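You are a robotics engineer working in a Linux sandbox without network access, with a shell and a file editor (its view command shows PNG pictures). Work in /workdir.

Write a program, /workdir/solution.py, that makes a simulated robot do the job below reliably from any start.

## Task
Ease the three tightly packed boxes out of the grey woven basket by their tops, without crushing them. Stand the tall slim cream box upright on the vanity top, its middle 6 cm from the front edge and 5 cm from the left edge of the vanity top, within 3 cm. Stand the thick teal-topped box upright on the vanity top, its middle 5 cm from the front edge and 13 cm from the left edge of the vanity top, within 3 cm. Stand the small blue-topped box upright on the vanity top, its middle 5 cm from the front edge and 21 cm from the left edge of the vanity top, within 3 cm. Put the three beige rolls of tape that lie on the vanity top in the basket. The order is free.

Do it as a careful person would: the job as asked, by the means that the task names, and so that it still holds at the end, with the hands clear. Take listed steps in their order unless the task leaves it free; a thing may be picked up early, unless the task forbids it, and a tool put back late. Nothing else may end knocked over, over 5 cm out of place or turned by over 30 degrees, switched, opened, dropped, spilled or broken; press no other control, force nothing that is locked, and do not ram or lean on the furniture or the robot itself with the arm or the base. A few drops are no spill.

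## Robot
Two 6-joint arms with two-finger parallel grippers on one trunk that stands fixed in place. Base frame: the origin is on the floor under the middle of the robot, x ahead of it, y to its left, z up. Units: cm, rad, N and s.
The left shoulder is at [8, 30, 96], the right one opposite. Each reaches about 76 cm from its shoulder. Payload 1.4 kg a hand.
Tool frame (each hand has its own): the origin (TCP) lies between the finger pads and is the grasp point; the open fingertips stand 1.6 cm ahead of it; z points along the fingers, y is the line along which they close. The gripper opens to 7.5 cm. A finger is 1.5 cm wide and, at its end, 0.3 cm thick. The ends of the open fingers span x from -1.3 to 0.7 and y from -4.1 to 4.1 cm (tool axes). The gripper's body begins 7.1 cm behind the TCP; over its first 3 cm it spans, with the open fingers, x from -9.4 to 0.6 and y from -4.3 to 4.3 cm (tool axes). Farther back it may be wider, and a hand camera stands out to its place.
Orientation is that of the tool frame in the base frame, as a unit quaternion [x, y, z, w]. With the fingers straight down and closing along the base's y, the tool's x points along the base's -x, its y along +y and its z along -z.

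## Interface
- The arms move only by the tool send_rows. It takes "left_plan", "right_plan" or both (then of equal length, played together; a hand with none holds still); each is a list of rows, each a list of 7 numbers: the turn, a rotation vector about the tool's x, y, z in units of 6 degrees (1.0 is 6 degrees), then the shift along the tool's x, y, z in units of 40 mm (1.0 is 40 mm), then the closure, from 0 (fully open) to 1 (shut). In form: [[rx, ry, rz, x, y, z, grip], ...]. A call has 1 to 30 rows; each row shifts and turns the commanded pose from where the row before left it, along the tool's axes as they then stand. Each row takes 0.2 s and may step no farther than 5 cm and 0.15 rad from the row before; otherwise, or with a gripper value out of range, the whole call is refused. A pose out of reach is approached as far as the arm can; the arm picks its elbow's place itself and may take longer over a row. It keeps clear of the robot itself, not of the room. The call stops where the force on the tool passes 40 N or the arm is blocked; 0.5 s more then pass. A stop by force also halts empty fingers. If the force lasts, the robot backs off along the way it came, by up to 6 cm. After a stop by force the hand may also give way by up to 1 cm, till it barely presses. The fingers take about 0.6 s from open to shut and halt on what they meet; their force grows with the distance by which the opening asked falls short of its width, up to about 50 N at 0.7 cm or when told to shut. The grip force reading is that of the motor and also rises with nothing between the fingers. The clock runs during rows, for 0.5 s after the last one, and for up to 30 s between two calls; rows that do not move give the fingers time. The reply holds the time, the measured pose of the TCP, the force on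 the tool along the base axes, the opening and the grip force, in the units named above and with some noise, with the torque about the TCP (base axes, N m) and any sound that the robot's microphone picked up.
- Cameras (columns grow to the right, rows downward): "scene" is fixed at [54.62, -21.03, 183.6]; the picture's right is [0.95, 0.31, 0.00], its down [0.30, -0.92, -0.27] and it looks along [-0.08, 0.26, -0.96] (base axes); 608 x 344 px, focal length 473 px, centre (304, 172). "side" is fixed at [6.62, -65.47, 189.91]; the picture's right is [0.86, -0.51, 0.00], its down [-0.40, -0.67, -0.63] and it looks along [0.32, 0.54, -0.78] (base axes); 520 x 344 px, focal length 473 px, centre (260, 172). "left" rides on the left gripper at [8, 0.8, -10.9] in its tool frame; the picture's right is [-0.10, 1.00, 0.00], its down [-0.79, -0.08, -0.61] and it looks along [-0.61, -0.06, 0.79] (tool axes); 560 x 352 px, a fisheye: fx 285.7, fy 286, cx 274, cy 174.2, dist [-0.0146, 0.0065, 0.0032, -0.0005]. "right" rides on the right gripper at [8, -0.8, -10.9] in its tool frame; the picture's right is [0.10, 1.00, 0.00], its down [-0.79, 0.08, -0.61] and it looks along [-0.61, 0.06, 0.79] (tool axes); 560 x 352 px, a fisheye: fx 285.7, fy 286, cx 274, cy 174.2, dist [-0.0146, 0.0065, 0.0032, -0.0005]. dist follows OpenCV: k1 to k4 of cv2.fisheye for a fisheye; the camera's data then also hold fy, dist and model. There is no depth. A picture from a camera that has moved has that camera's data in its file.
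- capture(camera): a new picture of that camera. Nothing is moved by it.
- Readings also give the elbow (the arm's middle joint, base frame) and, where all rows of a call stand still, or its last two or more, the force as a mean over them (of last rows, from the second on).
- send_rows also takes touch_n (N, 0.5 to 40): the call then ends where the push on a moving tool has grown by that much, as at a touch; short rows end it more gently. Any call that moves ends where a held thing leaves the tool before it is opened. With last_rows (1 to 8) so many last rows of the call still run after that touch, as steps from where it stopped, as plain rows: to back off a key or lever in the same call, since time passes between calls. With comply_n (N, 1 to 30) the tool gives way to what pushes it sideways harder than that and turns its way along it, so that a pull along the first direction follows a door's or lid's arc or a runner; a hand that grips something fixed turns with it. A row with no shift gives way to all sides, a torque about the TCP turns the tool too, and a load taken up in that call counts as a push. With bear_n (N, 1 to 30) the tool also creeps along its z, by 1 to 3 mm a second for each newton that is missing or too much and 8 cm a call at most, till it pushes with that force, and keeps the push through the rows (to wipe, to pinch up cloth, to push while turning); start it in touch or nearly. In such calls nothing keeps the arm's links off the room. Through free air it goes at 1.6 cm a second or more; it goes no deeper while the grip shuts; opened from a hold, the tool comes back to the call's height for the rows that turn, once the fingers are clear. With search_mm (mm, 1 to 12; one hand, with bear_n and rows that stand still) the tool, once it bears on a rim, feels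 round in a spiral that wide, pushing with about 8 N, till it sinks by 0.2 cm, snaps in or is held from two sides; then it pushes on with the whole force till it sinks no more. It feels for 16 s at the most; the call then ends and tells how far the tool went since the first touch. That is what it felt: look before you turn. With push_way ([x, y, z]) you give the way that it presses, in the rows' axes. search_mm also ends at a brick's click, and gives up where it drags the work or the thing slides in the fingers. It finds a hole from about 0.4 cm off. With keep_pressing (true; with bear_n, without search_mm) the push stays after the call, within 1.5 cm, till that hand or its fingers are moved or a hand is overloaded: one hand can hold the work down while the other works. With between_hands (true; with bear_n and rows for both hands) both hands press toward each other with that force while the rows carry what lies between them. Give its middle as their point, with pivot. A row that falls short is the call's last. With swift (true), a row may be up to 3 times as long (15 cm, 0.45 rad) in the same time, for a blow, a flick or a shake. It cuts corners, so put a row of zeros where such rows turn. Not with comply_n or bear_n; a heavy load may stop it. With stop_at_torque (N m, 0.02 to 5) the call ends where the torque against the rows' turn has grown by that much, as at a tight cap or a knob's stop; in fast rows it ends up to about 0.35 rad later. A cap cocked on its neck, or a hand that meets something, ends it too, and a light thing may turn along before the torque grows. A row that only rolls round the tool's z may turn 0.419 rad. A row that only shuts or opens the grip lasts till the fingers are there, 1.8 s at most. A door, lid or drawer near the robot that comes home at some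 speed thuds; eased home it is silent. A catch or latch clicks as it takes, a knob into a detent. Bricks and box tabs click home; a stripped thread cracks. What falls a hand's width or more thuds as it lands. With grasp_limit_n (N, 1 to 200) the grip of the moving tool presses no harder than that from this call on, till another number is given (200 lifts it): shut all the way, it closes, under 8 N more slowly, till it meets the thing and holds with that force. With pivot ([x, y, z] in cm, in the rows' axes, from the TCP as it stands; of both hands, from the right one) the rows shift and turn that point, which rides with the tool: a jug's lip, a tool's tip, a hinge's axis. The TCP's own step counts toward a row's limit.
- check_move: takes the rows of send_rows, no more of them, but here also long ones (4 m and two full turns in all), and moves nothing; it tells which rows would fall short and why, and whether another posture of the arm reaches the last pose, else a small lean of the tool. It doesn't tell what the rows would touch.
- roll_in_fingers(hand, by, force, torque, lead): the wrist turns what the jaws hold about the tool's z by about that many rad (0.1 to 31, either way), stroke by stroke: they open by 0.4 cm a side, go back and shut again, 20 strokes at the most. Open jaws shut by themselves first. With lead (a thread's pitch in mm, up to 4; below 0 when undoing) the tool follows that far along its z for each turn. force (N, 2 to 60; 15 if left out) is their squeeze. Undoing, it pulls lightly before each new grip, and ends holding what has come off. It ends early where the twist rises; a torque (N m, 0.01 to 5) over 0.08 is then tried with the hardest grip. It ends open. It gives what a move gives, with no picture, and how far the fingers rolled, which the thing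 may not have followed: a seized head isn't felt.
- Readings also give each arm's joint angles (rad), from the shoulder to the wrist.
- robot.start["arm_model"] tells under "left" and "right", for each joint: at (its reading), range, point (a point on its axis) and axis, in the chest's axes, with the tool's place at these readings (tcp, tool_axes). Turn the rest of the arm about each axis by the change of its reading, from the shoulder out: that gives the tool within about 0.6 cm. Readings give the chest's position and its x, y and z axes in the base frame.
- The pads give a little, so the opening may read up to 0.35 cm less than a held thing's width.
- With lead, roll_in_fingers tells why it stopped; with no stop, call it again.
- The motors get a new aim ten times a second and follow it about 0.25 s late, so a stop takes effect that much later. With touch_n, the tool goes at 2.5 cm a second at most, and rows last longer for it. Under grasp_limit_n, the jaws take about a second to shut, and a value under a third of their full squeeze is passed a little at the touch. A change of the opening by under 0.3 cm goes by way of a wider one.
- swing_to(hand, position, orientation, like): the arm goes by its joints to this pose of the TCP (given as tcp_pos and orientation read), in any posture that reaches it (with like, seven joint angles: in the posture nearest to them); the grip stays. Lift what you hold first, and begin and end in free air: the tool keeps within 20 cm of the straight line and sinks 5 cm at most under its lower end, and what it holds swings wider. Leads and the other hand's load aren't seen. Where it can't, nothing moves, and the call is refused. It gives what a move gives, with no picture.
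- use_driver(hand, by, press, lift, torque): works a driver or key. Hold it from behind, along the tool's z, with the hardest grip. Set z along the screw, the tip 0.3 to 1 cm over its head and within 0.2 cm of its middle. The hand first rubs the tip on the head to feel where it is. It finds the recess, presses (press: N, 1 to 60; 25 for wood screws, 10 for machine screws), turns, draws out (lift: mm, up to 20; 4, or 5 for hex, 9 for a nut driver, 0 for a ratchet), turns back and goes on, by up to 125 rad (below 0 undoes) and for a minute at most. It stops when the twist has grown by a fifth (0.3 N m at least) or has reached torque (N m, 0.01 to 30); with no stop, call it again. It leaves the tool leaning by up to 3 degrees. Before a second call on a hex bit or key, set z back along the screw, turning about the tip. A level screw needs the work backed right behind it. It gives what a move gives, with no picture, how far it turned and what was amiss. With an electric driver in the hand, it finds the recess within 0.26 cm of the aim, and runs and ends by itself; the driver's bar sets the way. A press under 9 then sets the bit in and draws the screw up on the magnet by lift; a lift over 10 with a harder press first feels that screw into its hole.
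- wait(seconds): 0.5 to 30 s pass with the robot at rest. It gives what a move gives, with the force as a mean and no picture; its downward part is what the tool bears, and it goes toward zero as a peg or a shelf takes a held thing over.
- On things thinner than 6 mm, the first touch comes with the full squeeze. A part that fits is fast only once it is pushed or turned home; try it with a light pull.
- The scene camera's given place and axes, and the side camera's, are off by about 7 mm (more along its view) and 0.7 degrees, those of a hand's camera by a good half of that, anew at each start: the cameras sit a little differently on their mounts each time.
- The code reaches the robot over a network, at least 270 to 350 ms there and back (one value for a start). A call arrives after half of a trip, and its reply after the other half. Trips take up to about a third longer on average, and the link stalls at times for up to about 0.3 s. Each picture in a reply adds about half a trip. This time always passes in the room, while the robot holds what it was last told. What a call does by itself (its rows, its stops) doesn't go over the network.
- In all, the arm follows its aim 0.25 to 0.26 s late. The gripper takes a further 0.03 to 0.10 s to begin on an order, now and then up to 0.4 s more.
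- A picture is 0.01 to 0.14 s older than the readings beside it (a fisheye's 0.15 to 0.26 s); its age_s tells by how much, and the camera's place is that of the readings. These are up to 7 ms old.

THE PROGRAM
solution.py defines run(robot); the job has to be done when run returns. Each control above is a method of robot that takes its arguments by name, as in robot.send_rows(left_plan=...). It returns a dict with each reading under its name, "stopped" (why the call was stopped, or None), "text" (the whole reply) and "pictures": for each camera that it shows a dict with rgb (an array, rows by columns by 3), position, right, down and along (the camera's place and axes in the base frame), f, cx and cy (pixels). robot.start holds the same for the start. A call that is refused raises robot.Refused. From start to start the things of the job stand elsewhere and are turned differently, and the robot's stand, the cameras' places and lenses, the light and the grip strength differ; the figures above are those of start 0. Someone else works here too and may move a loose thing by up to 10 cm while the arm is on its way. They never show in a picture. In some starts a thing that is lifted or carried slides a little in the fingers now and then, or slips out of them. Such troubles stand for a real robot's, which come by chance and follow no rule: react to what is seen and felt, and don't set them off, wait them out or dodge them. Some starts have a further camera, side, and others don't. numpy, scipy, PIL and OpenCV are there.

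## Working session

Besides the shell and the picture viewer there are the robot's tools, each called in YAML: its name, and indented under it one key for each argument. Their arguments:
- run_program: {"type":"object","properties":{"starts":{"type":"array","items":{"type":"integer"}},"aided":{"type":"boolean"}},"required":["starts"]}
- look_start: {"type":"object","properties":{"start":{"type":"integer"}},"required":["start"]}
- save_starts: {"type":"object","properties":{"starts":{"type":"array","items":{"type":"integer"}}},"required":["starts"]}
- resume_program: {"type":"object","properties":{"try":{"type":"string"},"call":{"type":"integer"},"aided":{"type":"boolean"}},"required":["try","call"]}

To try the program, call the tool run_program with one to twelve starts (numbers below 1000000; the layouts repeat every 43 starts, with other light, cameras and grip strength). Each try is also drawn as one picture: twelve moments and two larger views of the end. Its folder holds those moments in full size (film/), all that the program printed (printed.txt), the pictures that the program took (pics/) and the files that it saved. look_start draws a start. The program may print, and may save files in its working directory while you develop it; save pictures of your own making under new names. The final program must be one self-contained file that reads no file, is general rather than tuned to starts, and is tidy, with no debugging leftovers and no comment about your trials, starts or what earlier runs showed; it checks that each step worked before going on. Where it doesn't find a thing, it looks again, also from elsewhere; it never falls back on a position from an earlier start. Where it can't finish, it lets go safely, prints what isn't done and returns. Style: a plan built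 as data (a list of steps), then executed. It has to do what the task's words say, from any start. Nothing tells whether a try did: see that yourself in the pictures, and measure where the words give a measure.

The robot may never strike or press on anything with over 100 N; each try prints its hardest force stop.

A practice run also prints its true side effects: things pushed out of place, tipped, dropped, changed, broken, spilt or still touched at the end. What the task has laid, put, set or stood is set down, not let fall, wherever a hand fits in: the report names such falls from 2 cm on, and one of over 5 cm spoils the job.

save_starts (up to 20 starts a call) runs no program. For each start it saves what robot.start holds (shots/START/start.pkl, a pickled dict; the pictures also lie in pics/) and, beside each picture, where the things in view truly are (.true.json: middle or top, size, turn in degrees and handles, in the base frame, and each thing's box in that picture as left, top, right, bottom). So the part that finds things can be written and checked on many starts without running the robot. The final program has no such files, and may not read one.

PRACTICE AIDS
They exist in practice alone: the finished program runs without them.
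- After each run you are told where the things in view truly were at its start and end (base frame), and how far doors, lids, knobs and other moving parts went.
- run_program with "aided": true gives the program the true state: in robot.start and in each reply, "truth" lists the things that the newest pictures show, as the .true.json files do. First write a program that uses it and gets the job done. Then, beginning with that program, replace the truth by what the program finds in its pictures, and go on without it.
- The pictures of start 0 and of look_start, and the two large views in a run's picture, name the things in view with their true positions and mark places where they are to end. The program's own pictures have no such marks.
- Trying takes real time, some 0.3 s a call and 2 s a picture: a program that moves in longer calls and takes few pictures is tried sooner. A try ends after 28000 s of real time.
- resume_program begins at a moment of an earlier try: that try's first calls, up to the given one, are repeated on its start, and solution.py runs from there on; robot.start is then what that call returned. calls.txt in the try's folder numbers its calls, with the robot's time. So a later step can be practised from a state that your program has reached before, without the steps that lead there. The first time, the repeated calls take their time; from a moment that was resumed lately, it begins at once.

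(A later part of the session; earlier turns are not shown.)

run_program:
  starts: [1130,1131,1132,1133,1134,1135,1136,1137,1138,1139,1140,1141]

```text
start 1130: the program ran to its end; ended at 370 s after 217 calls; force stops 0; side effects: none; picture: runs/049_start1130/film.png
truly, at the start (base frame, cm): scent refill box middle [72.2, 1.2, 94.5], turned 0.0 degrees; vanity top left end top [71.0, 8.5, 85.0], turned -90.0 degrees; cotton buds box middle [72.2, 5.6, 92.8], turned 0.0 degrees; gauze box middle [72.2, -1.7, 90.3], turned 0.0 degrees; plaster tape roll middle [65.5, -7.5, 85.8], turned -90.0 degrees; woven basket middle [72.2, 2.5, 89.4], turned -90.0 degrees; plaster tape roll middle [59.7, -8.5, 85.8], turned -90.0 degrees; plaster tape roll middle [59.0, -16.2, 85.8], turned -180.0 degrees; hand brush middle [50.2, 48.2, 74.8], turned -90.0 degrees; dustpan middle [53.2, 48.2, 73.6], turned -90.0 degrees; candle glass middle [64.8, 35.8, 111.7], turned -90.0 degrees; first aid tin middle [61.2, 46.8, 111.1], turned -90.0 degrees; room spray bottle middle [65.4, 23.3, 117.9], turned -160.0 degrees
truly, at the end (base frame, cm): scent refill box middle [62.3, 15.7, 94.1], turned 13.0 degrees; cotton buds box middle [61.6, 8.1, 92.4], turned 3.0 degrees; gauze box middle [61.5, 0.2, 89.9], turned -2.0 degrees; plaster tape roll middle [69.4, 6.2, 87.4], turned -66.0 degrees; woven basket middle [71.8, 2.7, 89.4], turned -91.0 degrees; plaster tape roll middle [71.8, -0.2, 86.2], turned -115.0 degrees; plaster tape roll middle [70.3, 3.3, 87.2], turned 139.0 degrees; room spray bottle middle [65.4, 23.3, 117.9], turned -160.0 degrees; first aid tin middle [61.2, 46.8, 111.1], turned -90.0 degrees; candle glass middle [64.8,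 35.8, 111.7], turned -90.0 degrees; spray trigger middle [64.5, 25.8, 123.8], turned to -0.0 degrees (shut 0.0, open 22.0); first aid tin lid middle [61.2, 46.8, 115.5], turned to -0.0 degrees (shut 0.0, open 100.0)
truly, parts that move: spray trigger turns from 0 (shut) to 22 (open) degrees: -0 at the start, -0 to -0 on the way, -0 at the end; soap dispenser pump slides from 0 (shut) to 14 (open) mm: -0 at the start, -0 to -0 on the way, -0 at the end; heater stop valve turns from 0 (shut) to 90 (open) degrees: 90 at the start, 90 to 90 on the way, 90 at the end; green purge knob turns from 0 (shut) to 90 (open) degrees: 0 at the start, 0 to 0 on the way, 0 at the end; first aid tin lid turns from 0 (shut) to 100 (open) degrees: -0 at the start, -0 to -0 on the way, -0 at the end; left vanity door turns from 0 (shut) to 88 (open) degrees: 0 at the start, 0 to 0 on the way, 0 at the end; basin tap lever turns from 0 (shut) to 25 (open) degrees: -0 at the start, -0 to -0 on the way, -0 at the end
put roll 2 of 3 in the basket: the roll 3 is not where it should be

start 1131: the program ran to its end; ended at 346 s after 202 calls; force stops 0; side effects: none; picture: runs/049_start1131/film.png
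truly, at the start (base frame, cm): scent refill box middle [68.4, 6.2, 94.5], turned 0.0 degrees; vanity top left end top [66.0, 13.5, 85.0], turned -90.0 degrees; cotton buds box middle [68.4, 10.6, 92.8], turned 0.0 degrees; gauze box middle [68.4, 3.3, 90.3], turned 0.0 degrees; plaster tape roll middle [61.7, -2.5, 85.8], turned -90.0 degrees; woven basket middle [68.4, 7.6, 89.4], turned -90.0 degrees; plaster tape roll middle [55.9, -3.5, 85.8], turned -90.0 degrees; plaster tape roll middle [54.2, -11.1, 85.8], turned -174.0 degrees; hand brush middle [45.2, 53.2, 74.8], turned -90.0 degrees; dustpan middle [48.2, 53.2, 73.6], turned -90.0 degrees; candle glass middle [59.8, 40.8, 111.7], turned -90.0 degrees; hand cream sachet middle [65.0, -60.0, 85.2], turned -90.0 degrees; first aid tin middle [56.2, 51.8, 111.1], turned -90.0 degrees; room spray bottle middle [60.4, 28.3, 117.9], turned -160.0 degrees; squeezed toothpaste tube middle [56.9, -69.0, 85.9], turned -90.0 degrees; first aid tin lid middle [56.2, 51.8, 115.5], turned to -0.0 degrees (shut 0.0, open 100.0)
truly, at the end (base frame, cm): scent refill box middle [57.4, 20.7, 94.1], turned 13.0 degrees; vanity top left end top [66.0, 13.5, 85.0], turned -90.0 degrees; cotton buds box middle [57.0, 13.1, 92.4], turned 3.0 degrees; gauze box middle [56.9, 5.4, 89.9], turned -1.0 degrees; plaster tape roll middle [65.3, 9.5, 87.8], turned 172.0 degrees; woven basket middle [68.0, 7.6, 89.4], turned -90.0 degrees; plaster tape roll middle [70.2, 6.5, 87.8], turned -83.0 degrees; plaster tape roll middle [69.1, 5.8, 86.2], turned 179.0 degrees; room spray bottle middle [60.4, 28.3, 117.9], turned -160.0 degrees; candle glass middle [59.8, 40.8, 111.7], turned -90.0 degrees; first aid tin middle [56.2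, 51.8, 111.1], turned -90.0 degrees; first aid tin lid middle [56.2, 51.8, 115.5], turned to -0.0 degrees (shut 0.0, open 100.0); spray trigger middle [59.5, 30.8, 123.8], turned to -0.0 degrees (shut 0.0, open 22.0)
truly, parts that move: first aid tin lid turns from 0 (shut) to 100 (open) degrees: -0 at the start, -0 to -0 on the way, -0 at the end; spray trigger turns from 0 (shut) to 22 (open) degrees: -0 at the start, -0 to -0 on the way, -0 at the end; soap dispenser pump slides from 0 (shut) to 14 (open) mm: -0 at the start, -0 to -0 on the way, -0 at the end; heater stop valve turns from 0 (shut) to 90 (open) degrees: 90 at the start, 90 to 90 on the way, 90 at the end; green purge knob turns from 0 (shut) to 90 (open) degrees: 0 at the start, 0 to 0 on the way, 0 at the end; basin tap lever turns from 0 (shut) to 25 (open) degrees: -0 at the start, -0 to -0 on the way, -0 at the end; left vanity door turns from 0 (shut) to 88 (open) degrees: 0 at the start, 0 to 0 on the way, 0 at the end; basin tap heat collar turns from 45 (shut) to -45 (open) degrees: 0 at the start, 0 to 0 on the way, 0 at the end

start 1132: the program ran to its end; ended at 382 s after 231 calls; force stops 0; side effects: none; picture: runs/049_start1132/film.png
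truly, at the start (base frame, cm): scent refill box middle [67.2, 6.2, 94.5], turned 0.0 degrees; vanity top left end top [66.0, 13.5, 85.0], turned -90.0 degrees; cotton buds box middle [67.2, 10.6, 92.8], turned 0.0 degrees; gauze box middle [67.2, 3.3, 90.3], turned 0.0 degrees; plaster tape roll middle [60.5, -2.5, 85.8], turned -90.0 degrees; woven basket middle [67.2, 7.5, 89.4], turned -90.0 degrees; plaster tape roll middle [53.9, -3.2, 85.8], turned -1.0 degrees; plaster tape roll middle [55.7, -11.3, 85.8], turned 91.0 degrees; hand brush middle [45.2, 53.2, 74.8], turned -90.0 degrees; dustpan middle [48.2, 53.2, 73.6], turned -90.0 degrees; candle glass middle [59.8, 40.8, 111.7], turned -90.0 degrees; hand cream sachet middle [65.0, -60.0, 85.2], turned -90.0 degrees; first aid tin middle [56.2, 51.8, 111.1], turned -90.0 degrees; room spray bottle middle [60.4, 28.3, 117.9], turned -160.0 degrees; squeezed toothpaste tube middle [56.9, -69.0, 85.9], turned -90.0 degrees; first aid tin lid middle [56.2, 51.8, 115.5], turned to -0.0 degrees (shut 0.0, open 100.0)
truly, at the end (base frame, cm): scent refill box middle [57.5, 20.7, 94.1], turned 12.0 degrees; vanity top left end top [66.0, 13.5, 85.0], turned -90.0 degrees; cotton buds box middle [56.5, 13.1, 92.4], turned 3.0 degrees; gauze box middle [56.9, 5.6, 89.9], turned 0.0 degrees; plaster tape roll middle [69.4, 4.2, 87.1], turned -74.0 degrees; woven basket middle [67.0, 7.7, 89.4], turned -90.0 degrees; plaster tape roll middle [68.9, 9.4, 86.2], turned 66.0 degrees; plaster tape roll middle [65.1, 5.5, 86.2], turned 136.0 degrees; candle glass middle [59.8, 40.8, 111.7], turned -90.0 degrees; room spray bottle middle [60.4, 28.3, 117.9], turned -160.0 degrees; first aid tin middle [56.2, 51.8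, 111.1], turned -90.0 degrees; first aid tin lid middle [56.2, 51.8, 115.5], turned to -0.0 degrees (shut 0.0, open 100.0); spray trigger middle [59.5, 30.8, 123.8], turned to -0.0 degrees (shut 0.0, open 22.0); hand brush middle [45.2, 53.2, 74.8], turned -90.0 degrees
truly, parts that move: first aid tin lid turns from 0 (shut) to 100 (open) degrees: -0 at the start, -0 to -0 on the way, -0 at the end; spray trigger turns from 0 (shut) to 22 (open) degrees: -0 at the start, -0 to -0 on the way, -0 at the end; soap dispenser pump slides from 0 (shut) to 14 (open) mm: -0 at the start, -0 to -0 on the way, -0 at the end; heater stop valve turns from 0 (shut) to 90 (open) degrees: 90 at the start, 90 to 90 on the way, 90 at the end; green purge knob turns from 0 (shut) to 90 (open) degrees: 0 at the start, 0 to 0 on the way, 0 at the end; left vanity door turns from 0 (shut) to 88 (open) degrees: 0 at the start, 0 to 0 on the way, 0 at the end; basin tap lever turns from 0 (shut) to 25 (open) degrees: -0 at the start, -0 to -0 on the way, -0 at the end; basin tap heat collar turns from 45 (shut) to -45 (open) degrees: 0 at the start, 0 to 0 on the way, 0 at the end
stand the cream box 6 cm from the front edge and 5 cm from the left edge: the cream has slid down in the fingers

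start 1133: the program ran to its end; ended at 338 s after 197 calls; force stops 0; side effects: none; picture: runs/049_start1133/film.png
truly, at the start (base frame, cm): scent refill box middle [72.2, 2.2, 94.5], turned 0.0 degrees; vanity top left end top [71.0, 8.5, 85.0], turned -90.0 degrees; cotton buds box middle [72.2, 6.6, 92.8], turned 0.0 degrees; gauze box middle [72.2, -0.7, 90.3], turned 0.0 degrees; plaster tape roll middle [65.5, -6.5, 85.8], turned -90.0 degrees; woven basket middle [72.2, 3.5, 89.4], turned -90.0 degrees; plaster tape roll middle [59.7, -7.5, 85.8], turned -90.0 degrees; plaster tape roll middle [59.7, -13.5, 85.8], turned -90.0 degrees; hand brush middle [50.2, 48.2, 74.8], turned -90.0 degrees; dustpan middle [53.2, 48.2, 73.6], turned -90.0 degrees; candle glass middle [64.8, 35.8, 111.7], turned -90.0 degrees; first aid tin middle [61.2, 46.8, 111.1], turned -90.0 degrees; first aid tin lid middle [61.2, 46.8, 115.5], turned to -0.0 degrees (shut 0.0, open 100.0); room spray bottle middle [65.4, 23.3, 117.9], turned -160.0 degrees
truly, at the end (base frame, cm): scent refill box middle [61.6, 15.2, 94.1], turned 15.0 degrees; vanity top left end top [71.0, 8.5, 85.0], turned -90.0 degrees; cotton buds box middle [61.5, 7.8, 92.4], turned 6.0 degrees; gauze box middle [61.6, -0.1, 89.9], turned 1.0 degrees; plaster tape roll middle [69.3, 0.8, 87.4], turned -71.0 degrees; woven basket middle [71.8, 3.7, 89.4], turned -90.0 degrees; plaster tape roll middle [69.5, 6.1, 87.0], turned -118.0 degrees; plaster tape roll middle [72.1, 2.0, 86.2], turned -121.0 degrees; room spray bottle middle [65.4, 23.3, 117.9], turned -160.0 degrees; first aid tin middle [61.2, 46.8, 111.1], turned -90.0 degrees; candle glass middle [64.8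, 35.8, 111.7], turned -90.0 degrees; spray trigger middle [64.5, 25.8, 123.8], turned to -0.0 degrees (shut 0.0, open 22.0); first aid tin lid middle [61.2, 46.8, 115.5], turned to -0.0 degrees (shut 0.0, open 100.0)
truly, parts that move: first aid tin lid turns from 0 (shut) to 100 (open) degrees: -0 at the start, -0 to -0 on the way, -0 at the end; spray trigger turns from 0 (shut) to 22 (open) degrees: -0 at the start, -0 to -0 on the way, -0 at the end; soap dispenser pump slides from 0 (shut) to 14 (open) mm: -0 at the start, -0 to -0 on the way, -0 at the end; heater stop valve turns from 0 (shut) to 90 (open) degrees: 90 at the start, 90 to 90 on the way, 90 at the end; green purge knob turns from 0 (shut) to 90 (open) degrees: 0 at the start, 0 to 0 on the way, 0 at the end; basin tap lever turns from 0 (shut) to 25 (open) degrees: -0 at the start, -0 to -0 on the way, -0 at the end; left vanity door turns from 0 (shut) to 88 (open) degrees: 0 at the start, 0 to 0 on the way, 0 at the end

start 1134: the program ran to its end; ended at 372 s after 210 calls; force stops 0; side effects: none; picture: runs/049_start1134/film.png
truly, at the start (base frame, cm): scent refill box middle [67.2, 1.2, 94.5], turned 0.0 degrees; vanity top left end top [66.0, 8.5, 85.0], turned -90.0 degrees; cotton buds box middle [67.2, 5.6, 92.8], turned 0.0 degrees; gauze box middle [67.2, -1.7, 90.3], turned 0.0 degrees; plaster tape roll middle [60.5, -7.5, 85.8], turned -90.0 degrees; woven basket middle [67.2, 2.5, 89.4], turned -90.0 degrees; plaster tape roll middle [54.7, -8.5, 85.8], turned -90.0 degrees; plaster tape roll middle [54.0, -15.7, 85.8], turned -178.0 degrees; hand brush middle [45.2, 48.2, 74.8], turned -90.0 degrees; dustpan middle [48.2, 48.2, 73.6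], turned -90.0 degrees; candle glass middle [59.8, 35.8, 111.7], turned -90.0 degrees; first aid tin middle [56.2, 46.8, 111.1], turned -90.0 degrees; room spray bottle middle [60.4, 23.3, 117.9], turned -160.0 degrees; hand cream sachet middle [65.0, -65.0, 85.2], turned -90.0 degrees
truly, at the end (base frame, cm): scent refill box middle [57.3, 15.6, 94.1], turned 13.0 degrees; vanity top left end top [66.0, 8.5, 85.0], turned -90.0 degrees; cotton buds box middle [56.7, 8.0, 92.4], turned 3.0 degrees; gauze box middle [56.6, 0.1, 89.9], turned -1.0 degrees; plaster tape roll middle [64.7, 6.2, 87.0], turned 52.0 degrees; woven basket middle [67.0, 2.9, 89.4], turned -90.0 degrees; plaster tape roll middle [67.4, 1.1, 87.8], turned 158.0 degrees; plaster tape roll middle [69.0, 4.5, 86.2], turned 95.0 degrees; candle glass middle [59.8, 35.8, 111.7], turned -90.0 degrees; first aid tin middle [56.2, 46.8, 111.1], turned -90.0 degrees; room spray bottle middle [60.4, 23.3, 117.9], turned -160.0 degrees; first aid tin lid middle [56.2, 46.8, 115.5], turned to -0.0 degrees (shut 0.0, open 100.0); spray trigger middle [59.5, 25.8, 123.8], turned to -0.0 degrees (shut 0.0, open 22.0); hand brush middle [45.2, 48.2, 74.8], turned -90.0 degrees; toothpaste box middle [58.4, 56.4, 113.0], turned -87.0 degrees; dustpan middle [48.2, 48.2, 73.6], turned -90.0 degrees
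truly, parts that move: spray trigger turns from 0 (shut) to 22 (open) degrees: -0 at the start, -0 to -0 on the way, -0 at the end; soap dispenser pump slides from 0 (shut) to 14 (open) mm: -0 at the start, -0 to -0 on the way, -0 at the end; heater stop valve turns from 0 (shut) to 90 (open) degrees: 90 at the start, 90 to 90 on the way, 90 at the end; first aid tin lid turns from 0 (shut) to 100 (open) degrees: -0 at the start, -0 to -0 on the way, -0 at the end; green purge knob turns from 0 (shut) to 90 (open) degrees: 0 at the start, 0 to 0 on the way, 0 at the end; left vanity door turns from 0 (shut) to 88 (open) degrees: 0 at the start, 0 to 0 on the way, 0 at the end

start 1135: the program ran to its end; ended at 362 s after 207 calls; force stops 0; side effects: none; picture: runs/049_start1135/film.png
truly, at the start (base frame, cm): scent refill box middle [62.2, 7.7, 94.5], turned 0.0 degrees; vanity top left end top [61.0, 13.5, 85.0], turned -90.0 degrees; cotton buds box middle [62.2, 12.1, 92.8], turned 0.0 degrees; gauze box middle [62.2, 4.8, 90.3], turned 0.0 degrees; plaster tape roll middle [55.5, -1.0, 85.8], turned -90.0 degrees; woven basket middle [62.2, 9.0, 89.4], turned -90.0 degrees; plaster tape roll middle [49.7, -2.0, 85.8], turned -90.0 degrees; plaster tape roll middle [49.4, -13.0, 85.8], turned -178.0 degrees; hand brush middle [40.2, 53.2, 74.8], turned -90.0 degrees; dustpan middle [43.2, 53.2, 73.6], turned -90.0 degrees; hand cream sachet middle [60.0, -60.0, 85.2], turned -90.0 degrees; squeezed toothpaste tube middle [51.9, -69.0, 85.9], turned -90.0 degrees; candle glass middle [54.8, 40.8, 111.7], turned -90.0 degrees; squeezed toothpaste tube cap middle [58.8, -69.0, 86.7], turned -90.0 degrees; first aid tin middle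 [51.2, 51.8, 111.1], turned -90.0 degrees
truly, at the end (base frame, cm): scent refill box middle [52.2, 20.6, 94.1], turned 13.0 degrees; vanity top left end top [61.0, 13.5, 85.0], turned -90.0 degrees; cotton buds box middle [51.6, 13.2, 92.4], turned 3.0 degrees; gauze box middle [51.7, 5.2, 89.9], turned -1.0 degrees; plaster tape roll middle [63.1, 12.7, 87.8], turned 23.0 degrees; woven basket middle [61.9, 9.2, 89.4], turned -90.0 degrees; plaster tape roll middle [64.1, 8.3, 87.8], turned -96.0 degrees; plaster tape roll middle [64.1, 6.9, 86.2], turned 151.0 degrees; candle glass middle [54.8, 40.8, 111.7], turned -90.0 degrees; room spray bottle middle [55.4, 28.3, 117.9], turned -160.0 degrees; first aid tin middle [51.2, 51.8, 111.1], turned -90.0 degrees; first aid tin lid middle [51.2, 51.8, 115.5], turned to -0.0 degrees (shut 0.0, open 100.0); spray trigger middle [54.5, 30.8, 123.8], turned to -0.0 degrees (shut 0.0, open 22.0); eucalyptus lotion bottle middle [61.5, 50.2, 115.9], turned -70.0 degrees; hand brush middle [40.2, 53.2, 74.8], turned -90.0 degrees; toothpaste box middle [53.4, 61.4, 113.0], turned -87.0 degrees
truly, parts that move: first aid tin lid turns from 0 (shut) to 100 (open) degrees: -0 at the start, -0 to -0 on the way, -0 at the end; spray trigger turns from 0 (shut) to 22 (open) degrees: -0 at the start, -0 to -0 on the way, -0 at the end; soap dispenser pump slides from 0 (shut) to 14 (open) mm: -0 at the start, -0 to -0 on the way, -0 at the end; heater stop valve turns from 0 (shut) to 90 (open) degrees: 90 at the start, 90 to 90 on the way, 90 at the end; basin tap lever turns from 0 (shut) to 25 (open) degrees: -0 at the start, -0 to -0 on the way, -0 at the end; left vanity door turns from 0 (shut) to 88 (open) degrees: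 0 at the start, 0 to 0 on the way, 0 at the end; basin tap heat collar turns from 45 (shut) to -45 (open) degrees: 0 at the start, 0 to 0 on the way, 0 at the end

start 1136: the program ran to its end; ended at 343 s after 203 calls; force stops 0; side effects: none; picture: runs/049_start1136/film.png
truly, at the start (base frame, cm): scent refill box middle [72.2, 12.7, 94.5], turned 0.0 degrees; vanity top left end top [71.0, 18.5, 85.0], turned -90.0 degrees; cotton buds box middle [72.2, 17.1, 92.8], turned 0.0 degrees; gauze box middle [72.2, 9.8, 90.3], turned 0.0 degrees; plaster tape roll middle [65.5, 4.0, 85.8], turned -90.0 degrees; woven basket middle [72.2, 14.0, 89.4], turned -90.0 degrees; plaster tape roll middle [59.7, 3.0, 85.8], turned -90.0 degrees; plaster tape roll middle [60.9, -3.9, 85.8], turned -1.0 degrees; hand cream sachet middle [70.0, -55.0, 85.2], turned -90.0 degrees; squeezed toothpaste tube middle [61.9, -64.0, 85.9], turned -90.0 degrees; hand brush middle [50.2, 58.2, 74.8], turned -90.0 degrees; dustpan middle [53.2, 58.2, 73.6], turned -90.0 degrees; candle glass middle [64.8, 45.8, 111.7], turned -90.0 degrees; room spray bottle middle [65.4, 33.3, 117.9], turned -160.0 degrees; squeezed toothpaste tube cap middle [68.8, -64.0, 86.7], turned -90.0 degrees
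truly, at the end (base frame, cm): scent refill box middle [62.4, 25.5, 94.1], turned 13.0 degrees; vanity top left end top [71.0, 18.5, 85.0], turned -90.0 degrees; cotton buds box middle [61.6, 17.8, 92.4], turned 3.0 degrees; gauze box middle [61.9, 10.1, 89.9], turned -1.0 degrees; plaster tape roll middle [70.2, 15.9, 87.1], turned -66.0 degrees; woven basket middle [71.8, 14.0, 89.4], turned -89.0 degrees; plaster tape roll middle [69.6, 10.6, 87.2], turned -58.0 degrees; plaster tape roll middle [73.1, 12.8, 86.2], turned 79.0 degrees; room spray bottle middle [65.4, 33.3, 117.9], turned -160.0 degrees; spray trigger middle [64.5, 35.8, 123.8], turned to -0.0 degrees (shut 0.0, open 22.0); candle glass middle [64.8, 45.8, 111.7], turned -90.0 degrees; squeezed toothpaste tube middle [61.9, -64.0, 85.9], turned -90.0 degrees
truly, parts that move: spray trigger turns from 0 (shut) to 22 (open) degrees: -0 at the start, -0 to -0 on the way, -0 at the end; soap dispenser pump slides from 0 (shut) to 14 (open) mm: -0 at the start, -0 to -0 on the way, -0 at the end; first aid tin lid turns from 0 (shut) to 100 (open) degrees: -0 at the start, -0 to -0 on the way, -0 at the end; heater stop valve turns from 0 (shut) to 90 (open) degrees: 90 at the start, 90 to 90 on the way, 90 at the end; green purge knob turns from 0 (shut) to 90 (open) degrees: 0 at the start, 0 to 0 on the way, 0 at the end; basin tap lever turns from 0 (shut) to 25 (open) degrees: -0 at the start, -0 to -0 on the way, -0 at the end; left vanity door turns from 0 (shut) to 88 (open) degrees: 0 at the start, 0 to 0 on the way, 0 at the end; basin tap heat collar turns from 45 (shut) to -45 (open) degrees: 0 at the start, 0 to 0 on the way, 0 at the end

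start 1137: the program ran to its end; ended at 345 s after 193 calls; force stops 0; side effects: none; picture: runs/049_start1137/film.png
truly, at the start (base frame, cm): scent refill box middle [67.2, 1.2, 94.5], turned 0.0 degrees; vanity top left end top [66.0, 8.5, 85.0], turned -90.0 degrees; cotton buds box middle [67.2, 5.6, 92.8], turned 0.0 degrees; gauze box middle [67.2, -1.7, 90.3], turned 0.0 degrees; plaster tape roll middle [60.5, -7.5, 85.8], turned -90.0 degrees; woven basket middle [67.2, 2.5, 89.4], turned -90.0 degrees; plaster tape roll middle [54.7, -8.5, 85.8], turned -90.0 degrees; plaster tape roll middle [54.6, -15.7, 85.8], turned -3.0 degrees; hand brush middle [45.2, 48.2, 74.8], turned -90.0 degrees; dustpan middle [48.2, 48.2, 73.6], turned -90.0 degrees; candle glass middle [59.8, 35.8, 111.7], turned -90.0 degrees; first aid tin middle [56.2, 46.8, 111.1], turned -90.0 degrees; first aid tin lid middle [56.2, 46.8, 115.5], turned to -0.0 degrees (shut 0.0, open 100.0); room spray bottle middle [60.4, 23.3, 117.9], turned -160.0 degrees; hand cream sachet middle [65.0, -65.0, 85.2], turned -90.0 degrees
truly, at the end (base frame, cm): scent refill box middle [56.6, 15.7, 94.1], turned 14.0 degrees; vanity top left end top [66.0, 8.5, 85.0], turned -90.0 degrees; cotton buds box middle [56.5, 8.0, 92.4], turned 6.0 degrees; gauze box middle [56.4, 0.2, 89.9], turned 0.0 degrees; plaster tape roll middle [68.6, 2.5, 87.8], turned -62.0 degrees; woven basket middle [66.9, 2.7, 89.4], turned -90.0 degrees; plaster tape roll middle [65.2, -0.5, 87.8], turned 174.0 degrees; plaster tape roll middle [68.9, 3.0, 86.2], turned 67.0 degrees; candle glass middle [59.8, 35.8, 111.7], turned -90.0 degrees; first aid tin middle [56.2, 46.8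, 111.1], turned -90.0 degrees; first aid tin lid middle [56.2, 46.8, 115.5], turned to -0.0 degrees (shut 0.0, open 100.0); room spray bottle middle [60.4, 23.3, 117.9], turned -160.0 degrees; spray trigger middle [59.5, 25.8, 123.8], turned to -0.0 degrees (shut 0.0, open 22.0); toothpaste box middle [58.4, 56.4, 113.0], turned -87.0 degrees; hand brush middle [45.2, 48.2, 74.8], turned -90.0 degrees; eucalyptus lotion bottle middle [66.5, 45.2, 115.9], turned -70.0 degrees
truly, parts that move: first aid tin lid turns from 0 (shut) to 100 (open) degrees: -0 at the start, -0 to -0 on the way, -0 at the end; spray trigger turns from 0 (shut) to 22 (open) degrees: -0 at the start, -0 to -0 on the way, -0 at the end; soap dispenser pump slides from 0 (shut) to 14 (open) mm: -0 at the start, -0 to -0 on the way, -0 at the end; heater stop valve turns from 0 (shut) to 90 (open) degrees: 90 at the start, 90 to 90 on the way, 90 at the end; green purge knob turns from 0 (shut) to 90 (open) degrees: 0 at the start, 0 to 0 on the way, 0 at the end; left vanity door turns from 0 (shut) to 88 (open) degrees: 0 at the start, 0 to 0 on the way, 0 at the end

start 1138: the program ran to its end; ended at 349 s after 204 calls; force stops 0; side effects: none; picture: runs/049_start1138/film.png
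truly, at the start (base frame, cm): scent refill box middle [67.2, 11.2, 94.5], turned 0.0 degrees; vanity top left end top [66.0, 18.5, 85.0], turned -90.0 degrees; cotton buds box middle [67.2, 15.6, 92.8], turned 0.0 degrees; gauze box middle [67.2, 8.3, 90.3], turned 0.0 degrees; plaster tape roll middle [60.5, 2.5, 85.8], turned -90.0 degrees; woven basket middle [67.2, 12.5, 89.4], turned -90.0 degrees; plaster tape roll middle [54.7, 1.5, 85.8], turned -90.0 degrees; plaster tape roll middle [54.6, -7.7, 85.8], turned 93.0 degrees; hand cream sachet middle [65.0, -55.0, 85.2], turned -90.0 degrees; squeezed toothpaste tube middle [56.9, -64.0, 85.9], turned -90.0 degrees; hand brush middle [45.2, 58.2, 74.8], turned -90.0 degrees; candle glass middle [59.8, 45.8, 111.7], turned -90.0 degrees; dustpan middle [48.2, 58.2, 73.6], turned -90.0 degrees; room spray bottle middle [60.4, 33.3, 117.9], turned -160.0 degrees; squeezed toothpaste tube cap middle [63.8, -64.0, 86.7], turned -90.0 degrees; first aid tin middle [56.2, 56.8, 111.1], turned -90.0 degrees
truly, at the end (base frame, cm): scent refill box middle [57.2, 25.8, 94.1], turned 13.0 degrees; vanity top left end top [66.0, 18.5, 85.0], turned -90.0 degrees; cotton buds box middle [56.3, 18.0, 92.4], turned 2.0 degrees; gauze box middle [57.0, 10.4, 89.9], turned -1.0 degrees; plaster tape roll middle [68.4, 11.7, 89.4], turned -66.0 degrees; woven basket middle [66.8, 12.6, 89.4], turned -90.0 degrees; plaster tape roll middle [66.8, 11.9, 87.8], turned 121.0 degrees; room spray bottle middle [60.4, 33.3, 117.9], turned -160.0 degrees; spray trigger middle [59.5, 35.8, 123.8], turned to -0.0 degrees (shut 0.0, open 22.0); squeezed toothpaste tube middle [56.9, -64.0, 85.9], turned -90.0 degrees; candle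 glass middle [59.8, 45.8, 111.7], turned -90.0 degrees; hand cream sachet middle [65.0, -55.0, 85.2], turned -90.0 degrees; squeezed toothpaste tube cap middle [63.8, -64.0, 86.7], turned -90.0 degrees
truly, parts that move: spray trigger turns from 0 (shut) to 22 (open) degrees: -0 at the start, -0 to -0 on the way, -0 at the end; first aid tin lid turns from 0 (shut) to 100 (open) degrees: -0 at the start, -0 to -0 on the way, -0 at the end; soap dispenser pump slides from 0 (shut) to 14 (open) mm: -0 at the start, -0 to -0 on the way, -0 at the end; heater stop valve turns from 0 (shut) to 90 (open) degrees: 90 at the start, 90 to 90 on the way, 90 at the end; left vanity door turns from 0 (shut) to 88 (open) degrees: 0 at the start, 0 to 0 on the way, 0 at the end; basin tap lever turns from 0 (shut) to 25 (open) degrees: -0 at the start, -0 to -0 on the way, -0 at the end; basin tap heat collar turns from 45 (shut) to -45 (open) degrees: 0 at the start, 0 to 0 on the way, 0 at the end

start 1139: the program ran to its end; ended at 366 s after 202 calls; force stops 0; side effects: none; picture: runs/049_start1139/film.png
truly, at the start (base frame, cm): scent refill box middle [67.2, 1.2, 94.5], turned 0.0 degrees; vanity top left end top [66.0, 8.5, 85.0], turned -90.0 degrees; cotton buds box middle [67.2, 5.6, 92.8], turned 0.0 degrees; gauze box middle [67.2, -1.7, 90.3], turned 0.0 degrees; plaster tape roll middle [60.5, -7.5, 85.8], turned -90.0 degrees; woven basket middle [67.2, 2.5, 89.4], turned -90.0 degrees; plaster tape roll middle [54.7, -8.5, 85.8], turned -90.0 degrees; plaster tape roll middle [54.1, -18.9, 85.8], turned 97.0 degrees; hand brush middle [45.2, 48.2, 74.8], turned -90.0 degrees; dustpan middle [48.2, 48.2, 73.6], turned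 -90.0 degrees; candle glass middle [59.8, 35.8, 111.7], turned -90.0 degrees; first aid tin middle [56.2, 46.8, 111.1], turned -90.0 degrees; first aid tin lid middle [56.2, 46.8, 115.5], turned to -0.0 degrees (shut 0.0, open 100.0); room spray bottle middle [60.4, 23.3, 117.9], turned -160.0 degrees; hand cream sachet middle [65.0, -65.0, 85.2], turned -90.0 degrees
truly, at the end (base frame, cm): scent refill box middle [56.9, 15.3, 94.1], turned 13.0 degrees; vanity top left end top [66.0, 8.5, 85.0], turned -90.0 degrees; cotton buds box middle [56.4, 7.9, 92.4], turned 3.0 degrees; gauze box middle [56.4, 0.2, 89.9], turned 0.0 degrees; plaster tape roll middle [68.9, 3.2, 87.8], turned -55.0 degrees; woven basket middle [67.0, 2.4, 89.4], turned -89.0 degrees; plaster tape roll middle [67.7, 2.7, 86.2], turned -72.0 degrees; plaster tape roll middle [67.1, -2.0, 87.8], turned 173.0 degrees; candle glass middle [59.8, 35.8, 111.7], turned -90.0 degrees; first aid tin middle [56.2, 46.8, 111.1], turned -90.0 degrees; first aid tin lid middle [56.2, 46.8, 115.5], turned to -0.0 degrees (shut 0.0, open 100.0); room spray bottle middle [60.4, 23.3, 117.9], turned -160.0 degrees; spray trigger middle [59.5, 25.8, 123.8], turned to -0.0 degrees (shut 0.0, open 22.0); hand brush middle [45.2, 48.2, 74.8], turned -90.0 degrees; toothpaste box middle [58.4, 56.4, 113.0], turned -87.0 degrees; eucalyptus lotion bottle middle [66.5, 45.2, 115.9], turned -70.0 degrees
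truly, parts that move: first aid tin lid turns from 0 (shut) to 100 (open) degrees: -0 at the start, -0 to -0 on the way, -0 at the end; spray trigger turns from 0 (shut) to 22 (open) degrees: -0 at the start, -0 to -0 on the way, -0 at the end; soap dispenser pump slides from 0 (shut) to 14 (open) mm: -0 at the start, -0 to -0 on the way, -0 at the end; heater stop valve turns from 0 (shut) to 90 (open) degrees: 90 at the start, 90 to 90 on the way, 90 at the end; green purge knob turns from 0 (shut) to 90 (open) degrees: 0 at the start, 0 to 0 on the way, 0 at the end; left vanity door turns from 0 (shut) to 88 (open) degrees: 0 at the start, 0 to 0 on the way, 0 at the end

start 1140: the program ran to its end; ended at 335 s after 201 calls; force stops 0; side effects: none; picture: runs/049_start1140/film.png
truly, at the start (base frame, cm): scent refill box middle [62.2, 6.2, 94.5], turned 0.0 degrees; vanity top left end top [61.0, 13.5, 85.0], turned -90.0 degrees; cotton buds box middle [62.2, 10.6, 92.8], turned 0.0 degrees; gauze box middle [62.2, 3.3, 90.3], turned 0.0 degrees; plaster tape roll middle [55.5, -2.5, 85.8], turned -90.0 degrees; woven basket middle [62.2, 7.5, 89.4], turned -90.0 degrees; plaster tape roll middle [49.7, -3.5, 85.8], turned -90.0 degrees; plaster tape roll middle [49.7, -11.2, 85.8], turned -6.0 degrees; hand brush middle [40.2, 53.2, 74.8], turned -90.0 degrees; dustpan middle [43.2, 53.2, 73.6], turned -90.0 degrees; hand cream sachet middle [60.0, -60.0, 85.2], turned -90.0 degrees; squeezed toothpaste tube middle [51.9, -69.0, 85.9], turned -90.0 degrees; candle glass middle [54.8, 40.8, 111.7], turned -90.0 degrees; squeezed toothpaste tube cap middle [58.8, -69.0, 86.7], turned -90.0 degrees
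truly, at the end (base frame, cm): scent refill box middle [52.1, 20.1, 94.1], turned 14.0 degrees; vanity top left end top [61.0, 13.5, 85.0], turned -90.0 degrees; cotton buds box middle [51.9, 12.7, 92.4], turned 4.0 degrees; gauze box middle [51.3, 5.0, 89.9], turned 1.0 degrees; plaster tape roll middle [64.6, 6.3, 87.8], turned -64.0 degrees; woven basket middle [62.0, 7.7, 89.4], turned -90.0 degrees; plaster tape roll middle [63.4, 7.0, 86.2], turned -52.0 degrees; plaster tape roll middle [59.6, 5.9, 87.2], turned 21.0 degrees; room spray bottle middle [55.4, 28.3, 117.9], turned -160.0 degrees; spray trigger middle [54.5, 30.8, 123.8], turned to -0.0 degrees (shut 0.0, open 22.0); squeezed toothpaste tube middle [51.9, -69.0, 85.9], turned -90.0 degrees; hand cream sachet middle [60.0, -60.0, 85.2], turned -90.0 degrees; candle glass middle [54.8, 40.8, 111.7], turned -90.0 degrees; squeezed toothpaste tube cap middle [58.8, -69.0, 86.7], turned -90.0 degrees
truly, parts that move: spray trigger turns from 0 (shut) to 22 (open) degrees: -0 at the start, -0 to -0 on the way, -0 at the end; soap dispenser pump slides from 0 (shut) to 14 (open) mm: -0 at the start, -0 to -0 on the way, -0 at the end; first aid tin lid turns from 0 (shut) to 100 (open) degrees: -0 at the start, -0 to -0 on the way, -0 at the end; heater stop valve turns from 0 (shut) to 90 (open) degrees: 90 at the start, 90 to 90 on the way, 90 at the end; left vanity door turns from 0 (shut) to 88 (open) degrees: 0 at the start, 0 to 0 on the way, 0 at the end; basin tap lever turns from 0 (shut) to 25 (open) degrees: -0 at the start, -0 to -0 on the way, -0 at the end; basin tap heat collar turns from 45 (shut) to -45 (open) degrees: 0 at the start, 0 to 0 on the way, 0 at the end

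start 1141: the program ran to its end; ended at 343 s after 206 calls; force stops 0; side effects: none; picture: runs/049_start1141/film.png
truly, at the start (base frame, cm): scent refill box middle [67.2, 12.5, 94.5], turned 0.0 degrees; vanity top left end top [66.0, 18.5, 85.0], turned -90.0 degrees; cotton buds box middle [67.2, 16.9, 92.8], turned 0.0 degrees; gauze box middle [67.2, 9.6, 90.3], turned 0.0 degrees; plaster tape roll middle [60.5, 3.8, 85.8], turned -90.0 degrees; woven basket middle [67.2, 13.8, 89.4], turned -90.0 degrees; plaster tape roll middle [54.7, 2.8, 85.8], turned -90.0 degrees; plaster tape roll middle [54.6, -4.7, 85.8], turned 93.0 degrees; hand cream sachet middle [65.0, -55.0, 85.2], turned -90.0 degrees; squeezed toothpaste tube middle [56.9, -64.0, 85.9], turned -90.0 degrees; hand brush middle [45.2, 58.2, 74.8], turned -90.0 degrees; room spray bottle middle [60.4, 33.3, 117.9], turned -160.0 degrees; dustpan middle [48.2, 58.2, 73.6], turned -90.0 degrees; squeezed toothpaste tube cap middle [63.8, -64.0, 86.7], turned -90.0 degrees
truly, at the end (base frame, cm): scent refill box middle [57.3, 26.2, 94.1], turned 11.0 degrees; vanity top left end top [66.0, 18.5, 85.0], turned -90.0 degrees; cotton buds box middle [56.1, 18.8, 92.4], turned 2.0 degrees; gauze box middle [56.6, 10.7, 89.9], turned -3.0 degrees; plaster tape roll middle [64.2, 13.0, 87.3], turned -76.0 degrees; woven basket middle [66.6, 14.1, 89.4], turned -90.0 degrees; plaster tape roll middle [70.8, 13.7, 87.8], turned -91.0 degrees; plaster tape roll middle [67.4, 12.7, 86.2], turned 121.0 degrees; room spray bottle middle [60.4, 33.3, 117.9], turned -160.0 degrees; spray trigger middle [59.5, 35.8, 123.8], turned to -0.0 degrees (shut 0.0, open 22.0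); squeezed toothpaste tube middle [56.9, -64.0, 85.9], turned -90.0 degrees; candle glass middle [59.8, 45.8, 111.7], turned -90.0 degrees; hand cream sachet middle [65.0, -55.0, 85.2], turned -90.0 degrees; squeezed toothpaste tube cap middle [63.8, -64.0, 86.7], turned -90.0 degrees
truly, parts that move: spray trigger turns from 0 (shut) to 22 (open) degrees: -0 at the start, -0 to -0 on the way, -0 at the end; soap dispenser pump slides from 0 (shut) to 14 (open) mm: -0 at the start, -0 to -0 on the way, -0 at the end; first aid tin lid turns from 0 (shut) to 100 (open) degrees: -0 at the start, -0 to -0 on the way, -0 at the end; heater stop valve turns from 0 (shut) to 90 (open) degrees: 90 at the start, 90 to 90 on the way, 90 at the end; green purge knob turns from 0 (shut) to 90 (open) degrees: 0 at the start, 0 to 0 on the way, 0 at the end; left vanity door turns from 0 (shut) to 88 (open) degrees: 0 at the start, 0 to 0 on the way, 0 at the end; basin tap lever turns from 0 (shut) to 25 (open) degrees: -0 at the start, -0 to -0 on the way, -0 at the end; basin tap heat collar turns from 45 (shut) to -45 (open) degrees: 0 at the start, 0 to 0 on the way, 0 at the end
```

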